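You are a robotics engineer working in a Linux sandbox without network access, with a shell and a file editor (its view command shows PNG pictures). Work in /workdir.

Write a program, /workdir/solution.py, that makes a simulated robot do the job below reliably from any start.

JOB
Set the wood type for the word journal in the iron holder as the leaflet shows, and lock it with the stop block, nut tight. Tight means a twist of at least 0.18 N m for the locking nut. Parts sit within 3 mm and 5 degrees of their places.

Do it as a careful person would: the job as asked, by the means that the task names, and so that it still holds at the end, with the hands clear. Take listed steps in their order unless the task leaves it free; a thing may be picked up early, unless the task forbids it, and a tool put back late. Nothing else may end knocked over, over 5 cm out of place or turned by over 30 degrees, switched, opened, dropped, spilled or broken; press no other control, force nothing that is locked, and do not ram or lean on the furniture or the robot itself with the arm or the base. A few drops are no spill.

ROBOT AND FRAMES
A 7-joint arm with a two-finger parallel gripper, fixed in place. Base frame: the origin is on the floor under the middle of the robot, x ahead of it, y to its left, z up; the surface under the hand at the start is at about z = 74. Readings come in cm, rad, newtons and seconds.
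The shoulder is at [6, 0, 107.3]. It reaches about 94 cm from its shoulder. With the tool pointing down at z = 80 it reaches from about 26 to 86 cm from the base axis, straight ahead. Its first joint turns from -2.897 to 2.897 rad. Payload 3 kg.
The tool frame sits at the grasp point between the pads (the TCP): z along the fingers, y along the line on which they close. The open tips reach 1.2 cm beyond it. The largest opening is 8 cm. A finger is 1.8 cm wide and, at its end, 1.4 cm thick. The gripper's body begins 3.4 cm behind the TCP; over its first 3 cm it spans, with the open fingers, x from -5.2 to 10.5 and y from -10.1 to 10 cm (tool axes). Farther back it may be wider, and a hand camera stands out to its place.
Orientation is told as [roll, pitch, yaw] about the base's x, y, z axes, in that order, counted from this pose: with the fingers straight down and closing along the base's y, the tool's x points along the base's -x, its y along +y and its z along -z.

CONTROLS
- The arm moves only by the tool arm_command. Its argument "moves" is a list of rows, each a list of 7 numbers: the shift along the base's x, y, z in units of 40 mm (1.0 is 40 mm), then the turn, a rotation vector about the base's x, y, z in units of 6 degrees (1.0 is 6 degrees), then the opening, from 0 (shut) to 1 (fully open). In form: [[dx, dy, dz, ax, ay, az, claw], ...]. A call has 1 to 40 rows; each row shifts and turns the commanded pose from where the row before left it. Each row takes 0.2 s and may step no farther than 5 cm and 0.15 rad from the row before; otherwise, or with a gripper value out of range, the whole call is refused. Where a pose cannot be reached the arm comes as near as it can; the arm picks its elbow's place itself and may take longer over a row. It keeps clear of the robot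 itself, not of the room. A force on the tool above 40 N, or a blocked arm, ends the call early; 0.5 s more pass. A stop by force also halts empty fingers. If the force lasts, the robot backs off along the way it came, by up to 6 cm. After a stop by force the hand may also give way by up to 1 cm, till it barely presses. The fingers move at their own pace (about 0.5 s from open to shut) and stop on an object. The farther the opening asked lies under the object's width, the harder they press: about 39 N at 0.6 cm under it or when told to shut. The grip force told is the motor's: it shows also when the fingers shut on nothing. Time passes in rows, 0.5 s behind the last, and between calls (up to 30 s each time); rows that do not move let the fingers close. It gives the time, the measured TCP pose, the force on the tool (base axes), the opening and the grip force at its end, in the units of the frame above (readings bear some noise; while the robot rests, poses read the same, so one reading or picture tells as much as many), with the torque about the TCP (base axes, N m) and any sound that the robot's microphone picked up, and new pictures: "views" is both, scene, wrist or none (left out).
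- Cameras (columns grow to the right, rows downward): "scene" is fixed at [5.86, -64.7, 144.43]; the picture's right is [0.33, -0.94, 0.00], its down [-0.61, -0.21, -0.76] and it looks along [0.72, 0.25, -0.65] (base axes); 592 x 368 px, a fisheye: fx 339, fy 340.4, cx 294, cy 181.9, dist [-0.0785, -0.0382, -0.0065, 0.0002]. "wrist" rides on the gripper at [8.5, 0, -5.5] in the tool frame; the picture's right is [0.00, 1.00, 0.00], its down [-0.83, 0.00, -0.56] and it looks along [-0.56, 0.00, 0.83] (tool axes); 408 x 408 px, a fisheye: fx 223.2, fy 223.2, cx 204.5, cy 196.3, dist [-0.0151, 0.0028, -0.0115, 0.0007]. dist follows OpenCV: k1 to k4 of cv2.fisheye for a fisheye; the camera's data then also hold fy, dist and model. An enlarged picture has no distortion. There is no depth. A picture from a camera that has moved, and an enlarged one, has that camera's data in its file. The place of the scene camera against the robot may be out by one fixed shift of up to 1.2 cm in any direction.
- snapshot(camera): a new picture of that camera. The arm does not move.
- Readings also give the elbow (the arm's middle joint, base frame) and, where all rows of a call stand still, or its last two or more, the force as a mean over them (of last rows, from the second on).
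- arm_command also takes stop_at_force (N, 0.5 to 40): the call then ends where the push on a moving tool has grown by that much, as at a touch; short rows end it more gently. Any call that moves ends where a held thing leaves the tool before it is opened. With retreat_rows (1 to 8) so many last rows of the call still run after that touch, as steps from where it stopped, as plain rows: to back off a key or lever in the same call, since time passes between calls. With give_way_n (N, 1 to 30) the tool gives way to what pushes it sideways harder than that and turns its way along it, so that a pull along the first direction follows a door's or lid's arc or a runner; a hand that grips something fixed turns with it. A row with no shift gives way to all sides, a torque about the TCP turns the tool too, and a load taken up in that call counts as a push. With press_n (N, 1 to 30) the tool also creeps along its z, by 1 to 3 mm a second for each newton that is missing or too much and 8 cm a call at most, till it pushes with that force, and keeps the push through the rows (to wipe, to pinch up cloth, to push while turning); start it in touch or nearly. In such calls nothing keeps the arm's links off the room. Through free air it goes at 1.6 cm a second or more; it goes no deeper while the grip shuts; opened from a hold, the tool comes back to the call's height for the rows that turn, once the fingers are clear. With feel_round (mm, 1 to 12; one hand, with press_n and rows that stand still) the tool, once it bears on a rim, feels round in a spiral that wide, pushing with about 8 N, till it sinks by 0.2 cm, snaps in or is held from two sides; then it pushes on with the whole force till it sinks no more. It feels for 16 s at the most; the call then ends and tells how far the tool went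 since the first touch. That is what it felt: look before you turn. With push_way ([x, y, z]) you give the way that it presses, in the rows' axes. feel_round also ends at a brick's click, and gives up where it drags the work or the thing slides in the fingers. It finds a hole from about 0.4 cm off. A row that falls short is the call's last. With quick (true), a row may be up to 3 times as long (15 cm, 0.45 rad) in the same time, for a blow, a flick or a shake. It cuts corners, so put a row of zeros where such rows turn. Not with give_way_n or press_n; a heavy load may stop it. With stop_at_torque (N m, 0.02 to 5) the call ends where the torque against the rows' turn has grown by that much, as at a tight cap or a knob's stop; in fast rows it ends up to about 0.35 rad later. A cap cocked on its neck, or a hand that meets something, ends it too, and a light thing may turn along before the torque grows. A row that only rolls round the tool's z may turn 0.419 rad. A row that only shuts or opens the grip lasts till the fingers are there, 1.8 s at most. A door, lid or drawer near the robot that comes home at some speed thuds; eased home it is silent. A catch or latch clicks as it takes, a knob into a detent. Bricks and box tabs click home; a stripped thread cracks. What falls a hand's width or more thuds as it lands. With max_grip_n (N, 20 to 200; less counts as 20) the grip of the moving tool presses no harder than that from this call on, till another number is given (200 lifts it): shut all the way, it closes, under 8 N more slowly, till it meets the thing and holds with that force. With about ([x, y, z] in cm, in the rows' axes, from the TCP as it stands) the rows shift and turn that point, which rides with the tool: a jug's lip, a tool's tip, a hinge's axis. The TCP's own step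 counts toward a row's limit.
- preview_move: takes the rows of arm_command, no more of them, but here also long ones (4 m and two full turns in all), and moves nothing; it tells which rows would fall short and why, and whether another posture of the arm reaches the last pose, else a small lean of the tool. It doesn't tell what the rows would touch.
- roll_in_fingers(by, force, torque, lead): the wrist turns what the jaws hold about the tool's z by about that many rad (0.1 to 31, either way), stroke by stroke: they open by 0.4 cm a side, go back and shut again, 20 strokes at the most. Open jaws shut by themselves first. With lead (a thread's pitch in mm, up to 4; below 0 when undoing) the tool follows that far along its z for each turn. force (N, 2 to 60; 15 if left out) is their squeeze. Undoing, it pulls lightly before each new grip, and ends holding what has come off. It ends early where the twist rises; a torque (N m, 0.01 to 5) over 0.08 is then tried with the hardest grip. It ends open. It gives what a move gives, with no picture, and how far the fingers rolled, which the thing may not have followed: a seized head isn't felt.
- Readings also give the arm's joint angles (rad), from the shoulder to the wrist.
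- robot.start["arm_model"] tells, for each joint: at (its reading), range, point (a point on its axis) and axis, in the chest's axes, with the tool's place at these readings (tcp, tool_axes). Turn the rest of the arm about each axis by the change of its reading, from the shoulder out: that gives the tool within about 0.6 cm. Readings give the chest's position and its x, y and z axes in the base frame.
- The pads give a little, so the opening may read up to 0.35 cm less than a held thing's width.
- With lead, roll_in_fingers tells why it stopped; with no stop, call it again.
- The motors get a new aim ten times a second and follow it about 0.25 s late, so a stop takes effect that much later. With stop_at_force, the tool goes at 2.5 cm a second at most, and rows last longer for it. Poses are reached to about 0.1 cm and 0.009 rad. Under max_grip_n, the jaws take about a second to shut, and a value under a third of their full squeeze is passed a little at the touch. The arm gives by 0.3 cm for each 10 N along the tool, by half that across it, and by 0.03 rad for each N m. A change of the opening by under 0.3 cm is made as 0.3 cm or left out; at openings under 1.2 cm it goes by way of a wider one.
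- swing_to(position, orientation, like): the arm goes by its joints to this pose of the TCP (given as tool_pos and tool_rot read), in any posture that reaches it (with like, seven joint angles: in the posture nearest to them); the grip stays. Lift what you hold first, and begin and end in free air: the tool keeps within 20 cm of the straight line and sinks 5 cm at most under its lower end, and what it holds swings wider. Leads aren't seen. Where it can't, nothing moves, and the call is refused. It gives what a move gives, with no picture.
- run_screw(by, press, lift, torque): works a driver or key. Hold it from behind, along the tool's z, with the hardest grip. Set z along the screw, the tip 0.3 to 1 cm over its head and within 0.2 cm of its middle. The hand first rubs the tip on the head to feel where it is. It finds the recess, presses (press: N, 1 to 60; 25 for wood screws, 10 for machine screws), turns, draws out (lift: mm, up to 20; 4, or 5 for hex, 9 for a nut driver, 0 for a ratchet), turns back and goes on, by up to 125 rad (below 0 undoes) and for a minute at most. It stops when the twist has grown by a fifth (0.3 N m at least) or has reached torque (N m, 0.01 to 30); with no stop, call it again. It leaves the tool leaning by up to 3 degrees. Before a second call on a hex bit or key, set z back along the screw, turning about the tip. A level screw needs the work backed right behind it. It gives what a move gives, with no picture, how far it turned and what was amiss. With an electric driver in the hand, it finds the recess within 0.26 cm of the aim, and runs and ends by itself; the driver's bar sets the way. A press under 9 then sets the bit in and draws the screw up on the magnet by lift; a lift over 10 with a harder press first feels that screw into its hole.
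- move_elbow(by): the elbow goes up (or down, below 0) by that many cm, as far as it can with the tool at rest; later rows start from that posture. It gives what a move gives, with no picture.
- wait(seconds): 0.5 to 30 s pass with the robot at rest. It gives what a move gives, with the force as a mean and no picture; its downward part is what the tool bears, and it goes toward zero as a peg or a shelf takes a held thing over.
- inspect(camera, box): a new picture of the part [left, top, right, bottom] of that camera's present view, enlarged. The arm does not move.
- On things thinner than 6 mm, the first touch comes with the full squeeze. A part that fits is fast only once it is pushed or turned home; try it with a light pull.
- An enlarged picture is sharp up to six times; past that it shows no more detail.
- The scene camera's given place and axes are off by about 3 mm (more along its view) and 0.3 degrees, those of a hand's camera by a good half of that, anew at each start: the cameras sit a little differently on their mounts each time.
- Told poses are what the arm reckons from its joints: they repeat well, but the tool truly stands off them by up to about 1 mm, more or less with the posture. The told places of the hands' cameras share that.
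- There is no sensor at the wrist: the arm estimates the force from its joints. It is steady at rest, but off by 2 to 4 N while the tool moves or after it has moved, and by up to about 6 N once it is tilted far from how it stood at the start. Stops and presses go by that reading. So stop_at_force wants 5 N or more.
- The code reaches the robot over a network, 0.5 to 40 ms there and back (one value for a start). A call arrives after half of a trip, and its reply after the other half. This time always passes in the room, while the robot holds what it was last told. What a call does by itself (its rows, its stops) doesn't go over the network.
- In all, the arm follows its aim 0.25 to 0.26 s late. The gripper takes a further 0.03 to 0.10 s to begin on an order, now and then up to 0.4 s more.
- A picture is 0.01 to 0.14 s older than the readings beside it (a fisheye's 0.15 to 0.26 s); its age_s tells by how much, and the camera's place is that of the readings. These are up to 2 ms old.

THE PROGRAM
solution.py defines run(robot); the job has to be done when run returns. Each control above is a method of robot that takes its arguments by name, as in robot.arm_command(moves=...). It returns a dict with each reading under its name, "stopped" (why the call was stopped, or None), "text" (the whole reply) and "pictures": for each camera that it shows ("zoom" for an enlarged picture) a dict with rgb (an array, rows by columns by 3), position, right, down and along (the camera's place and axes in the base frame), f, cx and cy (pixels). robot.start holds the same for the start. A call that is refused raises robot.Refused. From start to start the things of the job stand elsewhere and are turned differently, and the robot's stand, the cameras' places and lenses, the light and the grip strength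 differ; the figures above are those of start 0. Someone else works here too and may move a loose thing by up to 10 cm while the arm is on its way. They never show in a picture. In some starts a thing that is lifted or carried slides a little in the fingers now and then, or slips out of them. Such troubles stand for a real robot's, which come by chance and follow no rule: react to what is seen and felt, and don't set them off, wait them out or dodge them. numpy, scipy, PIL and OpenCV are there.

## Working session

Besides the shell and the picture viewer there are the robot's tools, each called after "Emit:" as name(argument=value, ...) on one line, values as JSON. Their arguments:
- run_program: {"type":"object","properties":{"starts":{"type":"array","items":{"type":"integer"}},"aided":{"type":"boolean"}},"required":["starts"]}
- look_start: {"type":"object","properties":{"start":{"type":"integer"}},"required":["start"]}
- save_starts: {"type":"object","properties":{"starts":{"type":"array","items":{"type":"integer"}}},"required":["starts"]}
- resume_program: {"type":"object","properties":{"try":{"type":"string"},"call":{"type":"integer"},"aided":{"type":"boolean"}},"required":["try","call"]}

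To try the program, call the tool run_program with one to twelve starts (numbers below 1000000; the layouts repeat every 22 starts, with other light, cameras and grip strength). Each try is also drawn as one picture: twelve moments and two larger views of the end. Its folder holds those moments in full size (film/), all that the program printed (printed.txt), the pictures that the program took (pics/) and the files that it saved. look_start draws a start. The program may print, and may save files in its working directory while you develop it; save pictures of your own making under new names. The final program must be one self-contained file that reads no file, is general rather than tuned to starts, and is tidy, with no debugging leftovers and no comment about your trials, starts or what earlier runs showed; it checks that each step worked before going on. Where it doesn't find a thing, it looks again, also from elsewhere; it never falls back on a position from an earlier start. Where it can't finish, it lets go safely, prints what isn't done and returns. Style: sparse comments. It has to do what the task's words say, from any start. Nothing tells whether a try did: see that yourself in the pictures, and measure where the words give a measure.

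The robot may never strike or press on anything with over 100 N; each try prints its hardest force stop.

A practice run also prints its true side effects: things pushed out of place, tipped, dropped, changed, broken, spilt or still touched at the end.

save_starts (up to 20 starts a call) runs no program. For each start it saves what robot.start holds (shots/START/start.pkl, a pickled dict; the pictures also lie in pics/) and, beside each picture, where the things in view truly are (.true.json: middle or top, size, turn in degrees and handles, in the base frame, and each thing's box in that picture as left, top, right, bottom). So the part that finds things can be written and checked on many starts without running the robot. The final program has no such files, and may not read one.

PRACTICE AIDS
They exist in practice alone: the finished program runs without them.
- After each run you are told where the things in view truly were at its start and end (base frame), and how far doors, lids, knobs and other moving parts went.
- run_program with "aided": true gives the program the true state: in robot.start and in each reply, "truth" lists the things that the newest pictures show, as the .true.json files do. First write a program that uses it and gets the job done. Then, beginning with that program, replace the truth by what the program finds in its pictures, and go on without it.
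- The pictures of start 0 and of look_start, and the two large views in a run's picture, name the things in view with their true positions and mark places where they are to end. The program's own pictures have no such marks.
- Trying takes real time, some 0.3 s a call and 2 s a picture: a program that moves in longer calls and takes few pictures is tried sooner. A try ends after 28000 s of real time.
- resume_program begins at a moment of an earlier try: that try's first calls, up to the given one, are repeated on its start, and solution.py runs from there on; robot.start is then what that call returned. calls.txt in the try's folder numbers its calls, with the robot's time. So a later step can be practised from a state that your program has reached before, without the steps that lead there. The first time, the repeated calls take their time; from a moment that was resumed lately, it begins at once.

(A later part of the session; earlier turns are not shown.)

View /tmp/a.png

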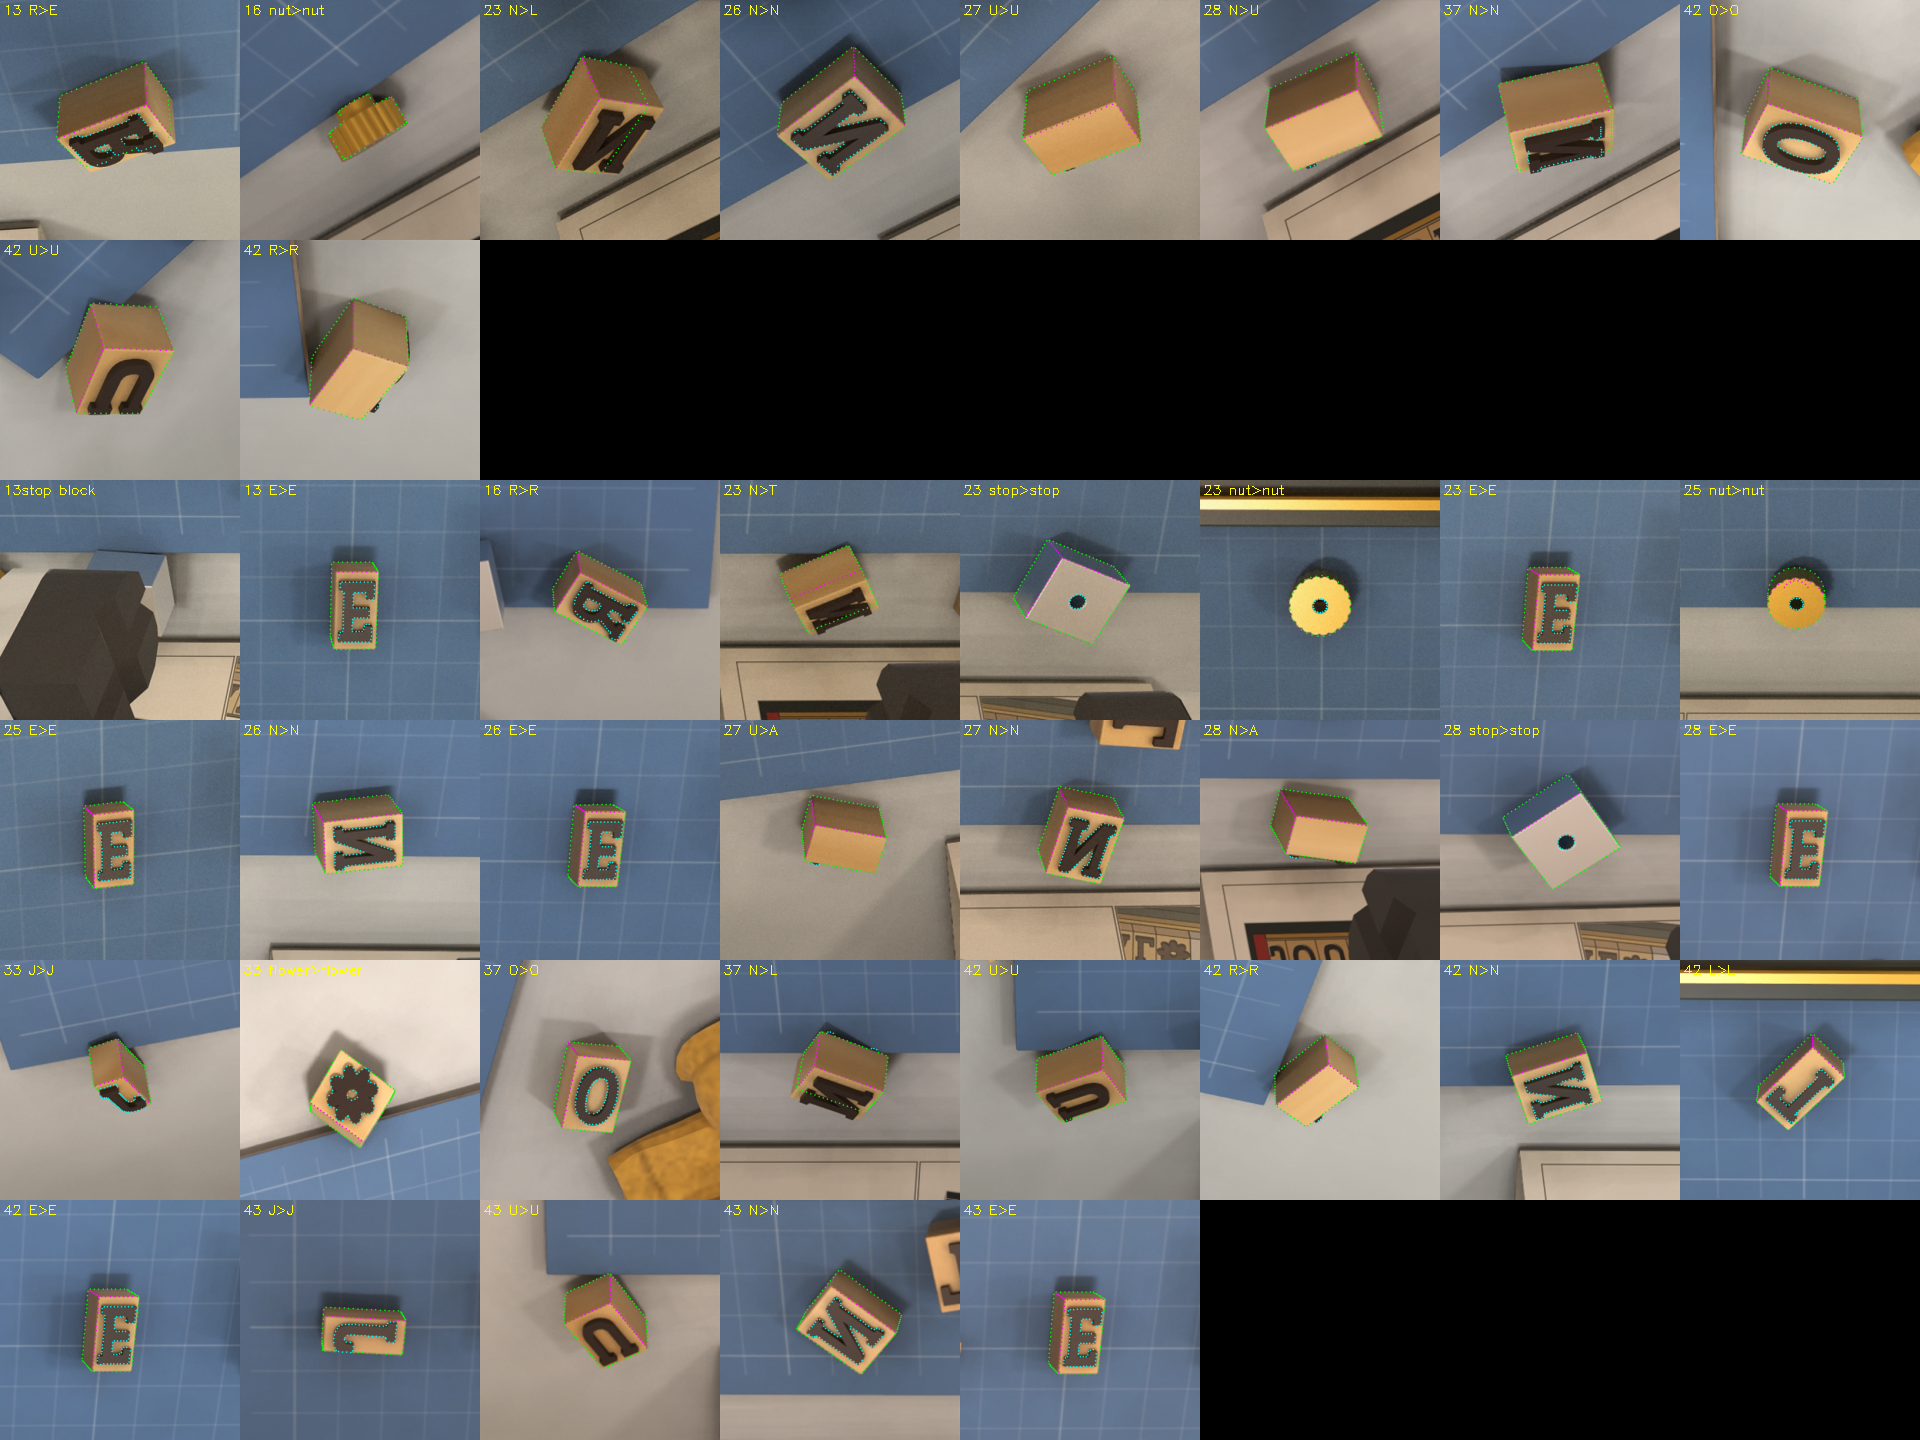

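```bash
cd /workdir; ls -la . src dev; cat src/10_geometry.py src/20_view.py src/30_models.py
```

```text
.:
total 40
drwxr-xr-x  8 agent agent 4096 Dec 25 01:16 .
drwxr-xr-x 22 root  root  4096 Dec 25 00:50 ..
drwxr-xr-x  2 agent agent 4096 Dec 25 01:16 dev
drwxr-xr-x  2 agent agent 4096 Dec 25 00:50 pics
drwxr-xr-x 17 agent agent 4096 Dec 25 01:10 runs
drwxr-xr-x 26 agent agent 4096 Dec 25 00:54 shots
-rw-r--r--  1 agent agent 4190 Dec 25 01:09 solution.py
drwxr-xr-x  2 agent agent 4096 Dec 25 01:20 src
drwxr-xr-x  3 agent agent 4096 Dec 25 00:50 start0

dev:
total 24
drwxr-xr-x 2 agent agent 4096 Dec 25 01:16 .
drwxr-xr-x 8 agent agent 4096 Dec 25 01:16 ..
-rw-r--r-- 1 agent agent 2713 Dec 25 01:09 base0.py
-rw-r--r-- 1 agent agent 1066 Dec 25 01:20 lib.py
-rw-r--r-- 1 agent agent  788 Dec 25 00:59 mont.py
-rw-r--r-- 1 agent agent  418 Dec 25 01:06 showlog.py

src:
total 48
drwxr-xr-x 2 agent agent 4096 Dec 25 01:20 .
drwxr-xr-x 8 agent agent 4096 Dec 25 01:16 ..
-rw-r--r-- 1 agent agent 1239 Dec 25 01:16 10_geometry.py
-rw-r--r-- 1 agent agent 3326 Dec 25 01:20 20_view.py
-rw-r--r-- 1 agent agent 4388 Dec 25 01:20 30_models.py
-rw-r--r-- 1 agent agent 2023 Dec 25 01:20 32_letters.py
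-rw-r--r-- 1 agent agent 3040 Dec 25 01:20 34_kinds.py
-rw-r--r-- 1 agent agent 3635 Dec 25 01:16 40_fit.py
-rw-r--r-- 1 agent agent 8326 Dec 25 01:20 50_recognise.py
import itertools

import cv2
import numpy as np
from scipy.optimize import least_squares
from scipy.spatial.transform import Rotation

# Lengths are in cm, angles in rad.
X, Y, Z = np.eye(3)
DEG = np.pi / 180


def unit(v):
    return v / np.maximum(np.linalg.norm(v, axis=-1, keepdims=True), 1e-9)


def turn(vector):
    return cv2.Rodrigues(np.asarray(vector, float))[0]


def turn_vector(matrix):
    return Rotation.from_matrix(matrix).as_rotvec()


def angle_between(a, b):
    return float(np.arccos(np.clip(unit(a) @ unit(b), -1, 1)))


def heading(v):
    return float(np.arctan2(v[1], v[0]))


def wrap(angle):
    return (angle + np.pi) % (2 * np.pi) - np.pi


class Pose:
    def __init__(self, p=(0, 0, 0), R=np.eye(3)):
        self.p, self.R = np.array(p, float), R

    def __call__(self, points):
        return np.asarray(points, float) @ self.R.T + self.p

    def __matmul__(self, other):
        return Pose(self(other.p), self.R @ other.R)

    def local(self, points):
        return (np.asarray(points, float) - self.p) @ self.R

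    def inverse(self):
        return Pose(-self.p @ self.R, self.R.T)

    def moved(self, shift=(0, 0, 0), spin=(0, 0, 0)):
        return Pose(self.p + shift, turn(spin) @ self.R)


# ---------------------------------------------------------------- pictures

class View:
    """A picture and its camera; mount corrects the camera's told place."""

    def __init__(self, picture, mount=Pose(), covers=()):
        axes = np.column_stack([picture[k] for k in ('right', 'down', 'along')])
        self.told = Pose(picture['position'], Rotation.from_matrix(axes).as_matrix())
        self.camera = self.told @ mount
        self.f = np.array([picture['f'], picture.get('fy', picture['f'])], float)
        self.centre = np.array([picture['cx'], picture['cy']], float)
        self.dist = np.array(picture['dist'], float) if picture.get('model') == 'fisheye' else None
        self.rgb = picture['rgb']
        self.shape = self.rgb.shape[:2]
        self.smooth = cv2.GaussianBlur(self.rgb.astype(np.float32), (0, 0), 1.0)
        self.hidden = self.mask(covers)

    def mask(self, shapes):
        image = np.zeros(self.shape, np.uint8)
        for shape, pose in shapes:
            shape.paint(image, pose, self.project, self.camera.p, 1)
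        return cv2.dilate(image, np.ones((5, 5), np.uint8))

    def project(self, points, camera=None):
        c = (camera or self.camera).local(points)
        if self.dist is None:
            return c[..., :2] / np.maximum(c[..., 2:], 1e-3) * self.f + self.centre
        off_axis = np.arctan2(np.hypot(c[..., 0], c[..., 1]), c[..., 2])
        a = np.minimum(off_axis, 1.2)
        radius = off_axis * (1 + sum(k * a ** (2 * i + 2) for i, k in enumerate(self.dist)))
        return unit(c[..., :2]) * radius[..., None] * self.f + self.centre

    def rays(self, pixels):
        d = (np.asarray(pixels, float) - self.centre) / self.f
        if self.dist is not None:
            radius = np.linalg.norm(d, axis=-1, keepdims=True)
            a = radius
            for _ in range(5):
                a = radius / (1 + sum(k * a ** (2 * i + 2) for i, k in enumerate(self.dist)))
            d = unit(d) * np.tan(np.minimum(a, 1.5))
        return unit(np.concatenate([d, np.ones_like(d[..., :1])], -1)) @ self.camera.R.T

    def on_level(self, pixels, z):
        d = self.rays(pixels)
        return self.camera.p + d * (z - self.camera.p[2]) / np.minimum(d[..., 2:], -1e-3)

    def scale(self, point):
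        """Pixels to the cm at that point."""
        return self.f[0] / max(self.camera.local(point)[2], 1.0)

    def inside(self, pixels, border=2):
        return ((pixels >= border) & (pixels < np.array(self.shape[::-1]) - 1 - border)).all(-1)

    def sample(self, pixels):
        return sample(self.smooth, pixels)


def sample(image, pixels, mode=cv2.INTER_LINEAR):
    at = np.ascontiguousarray(pixels, np.float32).reshape(len(pixels), -1, 2)
    values = cv2.remap(image, at, None, mode, borderMode=cv2.BORDER_REPLICATE)
    return values.reshape(pixels.shape[:-1] + image.shape[2:])


def warmth(rgb):
    return (rgb[..., 0] - rgb[..., 2]) / (rgb[..., 0] + rgb[..., 2] + 16)


def redness(rgb):
    return (rgb[..., 0] - rgb[..., 1]) / (rgb[..., 0] + rgb[..., 1] + 16)


def brightness(rgb):
    return (rgb[..., 0] + rgb[..., 1]) / 2


def ramp(value, low, high):
    return np.clip((value - low) / (high - low), 0, 1)


def disc(diameter):
    n = int(diameter) // 2 * 2 + 1
    return cv2.getStructuringElement(cv2.MORPH_ELLIPSE, (n, n))


# ---------------------------------------------------------------- shapes of the things

WOOD, INK, BRASS, METAL, RED, IRON = range(1, 7)


def rectangle(x0, x1, y0, y1):
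    return np.array([[x0, y0], [x1, y0], [x1, y1], [x0, y1]], float)


def circle(radius, x=0.0, sides=20):
    a = np.arange(sides) * 2 * np.pi / sides
    return np.column_stack([x + radius * np.cos(a), radius * np.sin(a)])


class Prism:
    """Rings (outer ones anticlockwise) drawn out from z0 to z1."""

    def __init__(self, stuff, rings, z0, z1, step=0.2):
        self.stuff, self.z0, self.z1 = stuff, z0, z1
        self.convex = len(rings) == 1 and cv2.isContourConvex(rings[0].astype(np.float32))
        self.splits = np.cumsum([len(r) for r in rings])[:-1]
        flat = np.vstack(rings)
        self.corners = np.array([np.column_stack([flat, np.full(len(flat), z)]) for z in (z0, z1)])
        marks = []
        for ring in rings:
            ring = np.column_stack([ring, np.zeros(len(ring))])
            sides = np.roll(ring, -1, 0) - ring
            normals = np.cross(unit(sides), Z)
            for i, (start, side, normal) in enumerate(zip(ring, sides, normals)):
                n = max(1, round(np.linalg.norm(side) / step))
                for s, (z, cap) in itertools.product((np.arange(n) + 0.5) / n, ((z0, -Z), (z1, Z))):
                    marks.append((start + s * side + z * Z, unit(side), cap, normal))
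                n = int((z1 - z0) / step) if self.convex else 0
                for s in (np.arange(n) + 0.5) / max(n, 1):
                    marks.append((start + (z0 + s * (z1 - z0)) * Z, Z, normals[i - 1], normal))
        self.points, self.tangents, self.face_a, self.face_b = np.array(marks).transpose(1, 0, 2)

    def paint(self, image, to_pixels, value):
        low, high = np.round(np.clip(to_pixels(self.corners), -2000, 2000) * 16).astype(np.int32)
        if self.convex:
            cv2.fillConvexPoly(image, cv2.convexHull(np.vstack([low, high])), value, shift=4)
            return
        for s in np.linspace(0, 1, 2 + min(int(np.abs(high - low).max()) // 32, 8)):
            level = (low + s * (high - low)).astype(np.int32)
            cv2.fillPoly(image, np.split(level, self.splits), value, shift=4)


class Shape:
    """Prisms stacked along z."""

    def __init__(self, prisms):
        self.prisms = prisms
        self.corners = np.vstack([p.corners.reshape(-1, 3) for p in prisms])

    def paint(self, image, pose, project, eye, value=None):
        height = pose.local(eye)[2]
        for prism in sorted(self.prisms, key=lambda p: -max(p.z0 - height, height - p.z1, 0)):
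            prism.paint(image, lambda c: project(pose(c)), value or prism.stuff)
        return image

    def edges(self, pose, view, covers=()):
        """Visible edge points (own frame), their outward normals in the picture and their sorts."""
        labels = self.paint(np.zeros(view.shape, np.uint8), pose, view.project, view.camera.p)
        covered = view.hidden | view.mask(covers) if covers else view.hidden
        eye, found = pose.local(view.camera.p), []
        for prism in self.prisms:
            look = unit(eye - prism.points)
            a, b = (prism.face_a * look).sum(1), (prism.face_b * look).sum(1)
            outline = a * b < 0
            crease = (np.minimum(a, b) > 0.15) & ((prism.face_a * prism.face_b).sum(1) < 0.5)
            keep = outline | (crease & (prism.stuff != INK))
            if not keep.any():
                continue
            points, outline = prism.points[keep], outline[keep]
            at = view.project(pose(points))
            along = view.project(pose(points + 0.01 * prism.tangents[keep])) - at
            normals = unit(along[:, ::-1] * [1, -1])
            outward = view.project(pose(points + 0.01 * (prism.face_a + prism.face_b)[keep])) - at
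            normals *= np.where((normals * outward).sum(1, keepdims=True) < 0, -1, 1)
            inner, outer = (sample(labels, at + s * normals, cv2.INTER_NEAREST) for s in (-2.5, 2.5))
            seen = (inner == prism.stuff) & (outer != INK) & ((outer != prism.stuff) == outline)
            seen &= view.inside(at, 4) & (sample(covered, at, cv2.INTER_NEAREST) == 0)
            found.append((points[seen], normals[seen], np.where(outline, prism.stuff, 0)[seen]))
        return [np.concatenate(part) for part in zip(*found)] if found else ([], [], [])
```

```bash
cd /workdir; cat src/32_letters.py src/34_kinds.py src/40_fit.py src/50_recognise.py
```

```text
# Width of each block, and the outline of its mirrored letter as x,y in tenths of a mm.
LETTERS = {
    'J': (1.51, '-64,95 -52,92 -45,83 -45,-75 -38,-103 -20,-119 12,-126 45,-123 66,-112 67,-45 34,-45 34,-65 29,-79 '
          '15,-84 0,-79 -7,-65 -7,83 0,92 15,95 15,127 -64,127'),
    'O': (2.36, '85,0 81,45 71,79 53,105 30,121 0,126 -30,121 -53,105 -71,79 -81,45 -85,0 -81,-45 -71,-79 -53,-105 '
          '-30,-121 0,-126 30,-121 53,-105 71,-79 81,-45 / 46,-38 36,-66 21,-83 0,-89 -21,-83 -36,-66 -46,-38 '
          '-49,0 -46,38 -36,66 -21,83 0,89 21,83 36,66 46,38 49,0'),
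    'U': (2.47, '-91,95 -80,92 -74,83 -74,-65 -64,-98 -38,-118 0,-125 38,-118 64,-98 74,-65 74,83 80,92 91,95 '
          '91,125 22,125 22,95 34,92 39,83 39,-55 28,-78 0,-86 -28,-78 -39,-55 -39,83 -34,92 -22,95 -22,125 '
          '-91,125'),
    'R': (2.21, '-10,123 -42,110 -60,82 -63,45 -52,10 -31,-11 -67,-88 -83,-96 -83,-124 -15,-124 -15,-96 -29,-84 '
          '0,-25 35,-25 35,-82 29,-92 16,-96 16,-124 86,-124 86,-96 74,-92 68,-82 68,83 73,92 86,96 86,123 / '
          '35,89 35,9 -6,8 -24,22 -31,50 -24,78 -6,90'),
    'N': (2.57, '-96,95 -85,92 -79,83 -79,-125 -44,-125 44,40 44,-82 38,-91 26,-94 26,-125 96,-125 96,-94 84,-91 '
          '78,-82 78,83 84,92 96,95 96,125 44,125 -45,-38 -45,83 -39,92 -27,95 -27,125 -96,125'),
    'A': (2.67, '-82,-88 -98,-94 -98,-125 -24,-125 -24,-94 -38,-88 -30,-57 35,-57 43,-88 30,-94 30,-125 97,-125 '
          '97,-94 80,-88 32,92 48,97 48,125 -18,125 / 1,77 24,-23 -23,-23'),
    'L': (1.9, '-3,97 8,93 14,84 14,-90 -34,-90 -42,-82 -42,-50 -73,-50 -73,-125 71,-125 71,-94 58,-91 52,-82 '
          '52,84 58,93 71,97 71,126 -3,126'),
    'E': (1.8, '-63,58 -37,58 -35,88 18,88 18,20 -50,20 -50,-15 18,-15 18,-88 -39,-88 -41,-58 -69,-58 -69,-125 '
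          '70,-125 70,-96 58,-91 53,-82 53,83 58,92 70,97 70,125 -63,125'),
    'T': (2.09, '-77,55 -50,55 -47,88 -18,88 -18,-85 -25,-93 -41,-96 -41,-125 41,-125 41,-96 25,-93 18,-85 18,88 '
          '47,88 50,55 77,55 77,125 -77,125'),
}
ROW = ['J', 'O', 'U', 'R', 'N', 'A', 'L', 'flower']
STEPS = ROW + ['stop', 'nut']


class Kind:
    """A loose thing. Its own frame, at its middle, is the holder's once it is set."""

    def __init__(self, name, half, prisms, two_way=False):
        self.name, self.half, self.shape, self.two_way = name, np.array(half), Shape(prisms), two_way
        self.skin = np.vstack([p.points[::2] for p in prisms if p.stuff != INK or p.z1 - p.z0 > 0.1])

    def depth(self, R):
        """How far it reaches below its middle."""
        return -(self.shape.corners @ R[2]).min()


def type_block(name, width, rings):
    side = width / 2 - 0.015
    return Kind(name, (width / 2, 1.7, 1.15), [Prism(WOOD, [rectangle(-side, side, -1.685, 1.685)], -1.15, 0.83),
                                               Prism(INK, rings, 0.83, 1.16, 0.15)], name in ('O', 'flower'))


def flower_rings():
    a = np.arange(48) * np.pi / 24
    return [(0.87 + 0.44 * np.abs(np.cos(4 * a)))[:, None] * circle(1, sides=48), circle(0.28, sides=8)[::-1]]


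def bore(radius, z):
    return [Prism(INK, [circle(radius, sides=16)], low, low + 0.005) for low in (z, -z - 0.005)]


KINDS = {name: type_block(name, width, [np.array([xy.split(',') for xy in ring.split()], float) / 100
                                        for ring in outline.split('/')])
         for name, (width, outline) in LETTERS.items()}
KINDS['flower'] = type_block('flower', 2.8, flower_rings())
TYPES = list(KINDS.values())
KINDS['stop'] = Kind('stop', (1.8, 1.7, 1.0),
                     [Prism(METAL, [rectangle(-1.785, 1.785, -1.685, 1.685)], -1, 1), *bore(0.37, 1.0)], True)
KINDS['nut'] = Kind('nut', (1.3, 1.3, 0.75), [Prism(BRASS, [circle(1.27, sides=32)], -0.25, 0.75),
                                              Prism(BRASS, [circle(0.6)], -0.75, -0.25), *bore(0.3, 0.75)], True)

# The holder's frame lies on the board under its middle, x toward the red end.
BED, RAIL_TOP, RED_TOP, STUD_TOP, RED_FACE, STUD_X = 1.05, 2.1, 2.63, 4.2, 11.08, -9.28
HOLDER = Shape([Prism(IRON, [rectangle(-12.55, 12.55, -3.18, 3.18)], 0, BED, 0.4),
                Prism(BRASS, [rectangle(-RED_FACE, RED_FACE, 1.8, 2.21)], BED, RAIL_TOP, 0.3),
                Prism(BRASS, [rectangle(-RED_FACE, RED_FACE, -2.21, -1.8)], BED, RAIL_TOP, 0.3),
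                Prism(RED, [rectangle(RED_FACE, 12.06, -2.21, 2.21)], BED, RED_TOP, 0.15)])
STUD = Shape([Prism(METAL, [circle(0.3, STUD_X, 12)], BED, STUD_TOP)])
BOARD_HALF, BOARD_HEIGHT = np.array([33.0, 12.0]), 0.9

CAMERA = Pose((8.5, 0, -5.5), np.array([[0, 1, 0], [-0.8268, 0, -0.5625], [-0.5625, 0, 0.8268]]).T)
FINGER = Shape([Prism(IRON, [np.array([[0, 1.25], [0, -3.4], [3.0, -3.4], [1.6, 1.25]])], -1.05, 1.05)])
PALM = Shape([Prism(IRON, [rectangle(-3.3, 3.3, -10.2, 10.2)], -5.0, -3.4)])


def hand_covers(tool, opening):
    """The hand's parts that hide things from its camera."""
    return [(PALM, tool)] + [(FINGER, tool @ Pose(s * opening / 2 * Y, np.column_stack([s * Y, Z, s * X])))
                             for s in (1, -1)]


# ---------------------------------------------------------------- fitting shapes to edges

def find_edges(view, pixels, normals, sorts, reach):
    """How far along each normal the picture's edge lies, and how clear it is (0 to 1)."""
    steps = np.arange(-int(reach) - 3, int(reach) + 4)
    line = pixels[:, None] + normals[:, None] * steps[:, None]
    beside = normals[:, None, ::-1] * [1.5, -1.5]
    rgb = (view.sample(line) + view.sample(line + beside) + view.sample(line - beside)) / 3
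    inner, outer = rgb[:, :-4], rgb[:, 4:]
    level = brightness(inner + outer) / 2 + 15
    change = np.abs(outer - inner).max(-1) / level / 0.08
    cooler = (warmth(inner) - warmth(outer)) / 0.08
    lighter = (brightness(outer) - brightness(inner)) / level / 0.25
    less_red = (redness(inner) - redness(outer)) / 0.08
    sorts = sorts[:, None]
    response = np.select([(sorts == WOOD) | (sorts == BRASS), sorts == INK, sorts == RED],
                         [cooler, lighter, less_red], change)
    middle = response[:, 1:-1]
    merit = np.sqrt(np.clip(middle, 0, 3)) * np.exp(-0.7 * (steps[3:-3] / reach) ** 2)
    merit *= (middle >= response[:, :-2]) & (middle > response[:, 2:])
    row, peak = np.arange(len(pixels))[:, None], merit.argmax(1)[:, None] + 1
    # Colour ratios shift an edge toward its darker side, so it is placed by the plain colour step.
    near = np.clip(peak + np.arange(-2, 3), 0, response.shape[1] - 1)
    jump = (outer - inner)[row, near]
    jump = np.maximum((jump * jump[:, 2:3]).sum(-1), 0)
    jump = np.maximum(jump - 0.5 * jump.max(1, keepdims=True), 1e-6)
    offset = (jump * steps[near + 2]).sum(1) / jump.sum(1)
    return offset, ramp(response[row, peak][:, 0], 0.25, 0.8) * (merit.max(1) > 0)


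def fit_edges(views, edges, place, start, spread, reaches):
    """Adjusts parameters till the edges lie on those of the pictures.

    edges(x, view) gives what Shape.edges gives; place(x, view) the thing's pose and the camera's.
    Returns the parameters and, for each edge point, its sort and how well it is borne out.
    """
    x, spread = np.array(start, float), np.array(spread, float)

    def pixels(x, view, points):
        pose, camera = place(x, view)
        return view.project(pose(points), camera)

    support = np.zeros((2, 0))
    for reach in reaches:
        rows, offsets, weights, sorts = [], [], [], []
        for view in views:
            points, normals, sort = edges(x, view)
            if len(points) < 6:
                continue
            scale = view.scale(place(x, view)[0](points.mean(0)))
            at = pixels(x, view, points)
            offset, clear = find_edges(view, at, normals, sort, max(reach * scale, 2.5))
            rows.append(np.column_stack([((pixels(x + 1e-4 * e, view, points) - at) * normals).sum(1)
                                         for e in np.eye(len(x))]) / 1e-4 / scale)
            offsets.append(offset / scale)
            weights.append(clear)
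            sorts.append(sort)
        if not rows:
            break
        rows, offsets, weights, sorts = (np.concatenate(a) for a in (rows, offsets, weights, sorts))
        rows, step = rows * spread, np.zeros(len(x))
        for _ in range(4):
            w = weights * np.where(sorts == 0, 0.3, 1) / (1 + ((offsets - rows @ step) / (0.3 * reach)) ** 2)
            w = w / max(0.1, reach) ** 2
            step = np.linalg.solve((rows.T * w) @ rows + np.eye(len(x)), (rows.T * w) @ offsets - (x - start) / spread)
        x += step * spread
        support = np.array([sorts, weights * np.exp(-((offsets - rows @ step) / 0.06) ** 2)])
    return x, support


# ---------------------------------------------------------------- recognising the loose things

class Part:
    def __init__(self, kind, pose, support=0.0, score=0.0):
        self.kind, self.pose, self.support, self.score = kind, pose, support, score
        self.sure = True

    @property
    def tilt(self):
        """How far its face is turned from up; the stop block has two."""
        tilt = angle_between(self.pose.R[:, 2], Z)
        return min(tilt, np.pi - tilt) if self.kind.name == 'stop' else tilt


def colour_maps(view, point, grey):
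    """How well each pixel suits wood or brass, and ink, from -1 to 1; grey is the table's warmth."""
    warm, bright = warmth(view.smooth), brightness(view.smooth)
    wood = ramp(warm - grey, 0.11, 0.18)
    near = np.zeros(view.shape, np.uint8)
    cv2.circle(near, tuple(int(c) for c in view.project(point)), int(2.5 * view.scale(point)), 1, -1)
    lit = bright[(wood > 0.7) & (near > 0)]
    light = np.percentile(lit, 85) if len(lit) > 30 else 200.0
    ink = ramp(bright / light, 0.68, 0.52) * ramp(warm - grey, -0.16, -0.1)
    ink *= np.maximum(1 - wood, ramp(bright / light, 0.3, 0.22))
    seen = 1 - view.hidden.astype(np.float32)
    return ((2 * wood * (1 - ink) - 1) * seen).astype(np.float32), ((2 * ink - 1) * seen).astype(np.float32)


def attitudes(kind, all_ways):
    """Turns in which a thing may lie: face up, or else tipped, on a side or face down."""
    if kind.name == 'nut':
        tips = [turn(X * t * DEG) for t in (22, 48, 70, 90, 158)]
        return [np.eye(3), turn(X * np.pi)] + [turn(Z * a * DEG) @ t for t in tips for a in range(0, 360, 20)]
    turns = [turn(Z * a * DEG) for a in range(0, 180 if kind.two_way else 360, 12)]
    if not all_ways:
        return turns
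    tips = [turn(20 * DEG * np.array([np.cos(a), np.sin(a), 0])) for a in np.arange(6) * np.pi / 3]
    sides = [turn(v * np.pi / 2) for v in (Y, -Y, X, -X, 2 * Y)]
    return [t @ r for t in tips for r in turns] + [turn(Z * a * DEG) @ s for s in sides for a in range(0, 360, 15)]


def rough_places(view, maps, point, ground, choices):
    """For each (kind, turn), the place near point where its colours suit the picture best."""
    k = 9 / view.scale(point)
    corner = view.project(point) - 35.5 / k
    window = np.array([[k, 0, -k * corner[0]], [0, k, -k * corner[1]]])
    wood, ink = (cv2.warpAffine(cv2.GaussianBlur(m, (0, 0), 0.6 / k), window, (72, 72)) for m in maps)
    both = np.dstack([wood, ink])
    colours = np.zeros((8, 2), np.float32)
    colours[[WOOD, BRASS], 0], colours[INK, 1] = 1, 1.3
    found = []
    for kind, R in choices:
        level = ground + kind.depth(R)
        pose = Pose(view.on_level(corner + 35.5 / k, level), R)
        labels = kind.shape.paint(np.zeros((48, 48), np.uint8), pose,
                                  lambda p: (view.project(p) - corner) * k - 12, view.camera.p)
        _, gain, _, at = cv2.minMaxLoc(cv2.matchTemplate(both, colours[labels], cv2.TM_CCORR))
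        found.append(Part(kind, Pose(view.on_level(corner + (np.array(at) + 23.5) / k, level), R), score=gain))
    return sorted(found, key=lambda part: -part.score)


def refine(kind, pose, views, reaches=(0.35, 0.25, 0.18, 0.12, 0.08), spread=(0.5, 0.5, 0.5, 0.2, 0.2, 0.2)):
    x, (sorts, support) = fit_edges(views, lambda x, v: kind.shape.edges(pose.moved(x[:3], x[3:]), v),
                                    lambda x, v: (pose.moved(x[:3], x[3:]), v.camera), np.zeros(6), spread, reaches)
    weights = np.where(sorts == 0, 0.3, 1)
    return Part(kind, pose.moved(x[:3], x[3:]), (weights * support).sum() / (weights.sum() + 3))


def colour_fit(part, view, maps):
    """The area (cm2) that the part explains, and the area that it takes up."""
    labels = part.kind.shape.paint(np.zeros(view.shape, np.uint8), part.pose, view.project, view.camera.p)
    gain = maps[0][(labels == WOOD) | (labels == BRASS)].sum() + maps[1][labels == INK].sum()
    return np.array([gain, np.count_nonzero(labels[view.hidden == 0])]) / view.scale(part.pose.p) ** 2


def distinct(parts, count):
    kept = []
    for part in parts:
        axes = [2] if part.kind.name == 'nut' else [1, 2]
        if all(k.kind is not part.kind or (k.pose.R * part.pose.R).sum(0)[axes].min() < 0.85 for k in kept):
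            kept.append(part)
        if len(kept) == count:
            break
    return kept


def match_colours(views, point, ground, grey, kinds, all_ways):
    """Readings of the wooden or brass thing near point, the best first."""
    maps = [colour_maps(v, point, grey) for v in views]
    choices = [(kind, R) for kind in kinds for R in attitudes(kind, all_ways)]
    rough = rough_places(views[0], maps[0], point, ground, choices)
    tried = distinct(rough, 10 if all_ways else 4)
    tried += distinct([p for p in rough if p.kind.name == 'nut' and p not in tried], 3)
    readings = [refine(p.kind, refine(p.kind, p.pose, views[:1], (0.35, 0.25)).pose, views) for p in tried]
    best = max(readings, key=lambda p: p.support)
    if best.kind.name != 'nut':
        twins = [(k, best.pose @ Pose(R=turn(Z * a))) for k in kinds for a in (0, np.pi)
                 if k.name != 'nut' and abs(k.half[0] - best.kind.half[0]) < 0.13 and (k is not best.kind or a)]
        readings += [refine(kind, pose, views, (0.15, 0.1, 0.08)) for kind, pose in twins]
    areas = np.array([sum(colour_fit(p, v, m) for v, m in zip(views, maps)) for p in readings])
    whole = max(areas[areas[:, 0].argmax(), 1], 1.0)
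    for part, gain in zip(readings, areas[:, 0]):
        part.score = (part.support + gain / whole) / 2
    return sorted(readings, key=lambda p: -p.score)


def dark_spots(rgb, scale, grey):
    """How much each pixel looks like the stop block's hole; scale is in pixels to the cm."""
    bright = cv2.GaussianBlur(brightness(rgb), (0, 0), 0.1 * scale) + 10
    ring = disc(1.7 * scale)
    ring = ring - cv2.erode(ring, disc(3), borderValue=0)
    plain = np.abs(warmth(rgb) - grey) < 0.14
    plain = cv2.filter2D(plain.astype(np.float32), -1, ring / ring.sum()) > 0.9
    return (1 - bright / cv2.erode(bright, ring)) * plain


def match_stop(views, point, ground, grey):
    """Readings of the stop block, sought from its hole, the best first."""
    view, kind = views[0], KINDS['stop']
    scale = view.scale(point)
    spots = dark_spots(view.smooth, scale, grey) * (1 - view.hidden)
    rows, columns = np.indices(view.shape)
    u, v = view.project(point)
    spots[np.hypot(columns - u, rows - v) > 2.5 * scale] = 0
    _, depth, _, at = cv2.minMaxLoc(spots)
    if depth < 0.15:
        return []
    hole = (spots > depth / 2) & (np.hypot(columns - at[0], rows - at[1]) < 0.7 * scale)
    hole = np.array([columns[hole].mean(), rows[hole].mean()])
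    rough = []
    for R in attitudes(kind, True):
        face = R[:, 2] * np.sign(R[:, 2] @ (view.camera.p - point))
        pose = Pose(view.on_level(hole, ground + kind.depth(R) + face[2]) - face, R)
        points, normals, sorts = kind.shape.edges(pose, view)
        if len(points) > 20:
            offset, clear = find_edges(view, view.project(pose(points)), normals, sorts, 0.25 * scale)
            rough.append(Part(kind, pose, score=np.mean(clear * np.exp(-(offset / scale / 0.2) ** 2))))
    readings = [refine(kind, refine(kind, p.pose, views[:1], (0.3, 0.2)).pose, views)
                for p in distinct(sorted(rough, key=lambda p: -p.score), 6)]
    if readings:
        best = max(readings, key=lambda p: p.support)
        readings.append(refine(kind, best.pose @ Pose(R=turn(Z * np.pi / 2)), views, (0.2, 0.15, 0.1, 0.08)))
    for part in readings:
        part.score = part.support
    return sorted(readings, key=lambda p: -p.score)


def recognise(views, point, ground, grey, kinds):
    readings = []
    coloured = [k for k in kinds if k.name != 'stop']
    if coloured and (colour_maps(views[0], point, grey)[0] > 0.5).sum() > views[0].scale(point) ** 2:
        readings = match_colours(views, point, ground, grey, coloured, False)
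        if readings[0].score < 0.8:
            readings += match_colours(views, point, ground, grey, coloured, True)
    if KINDS['stop'] in kinds and max((p.score for p in readings), default=0) < 0.7:
        readings += match_stop(views, point, ground, grey)
    return sorted(readings, key=lambda p: -p.score)
```

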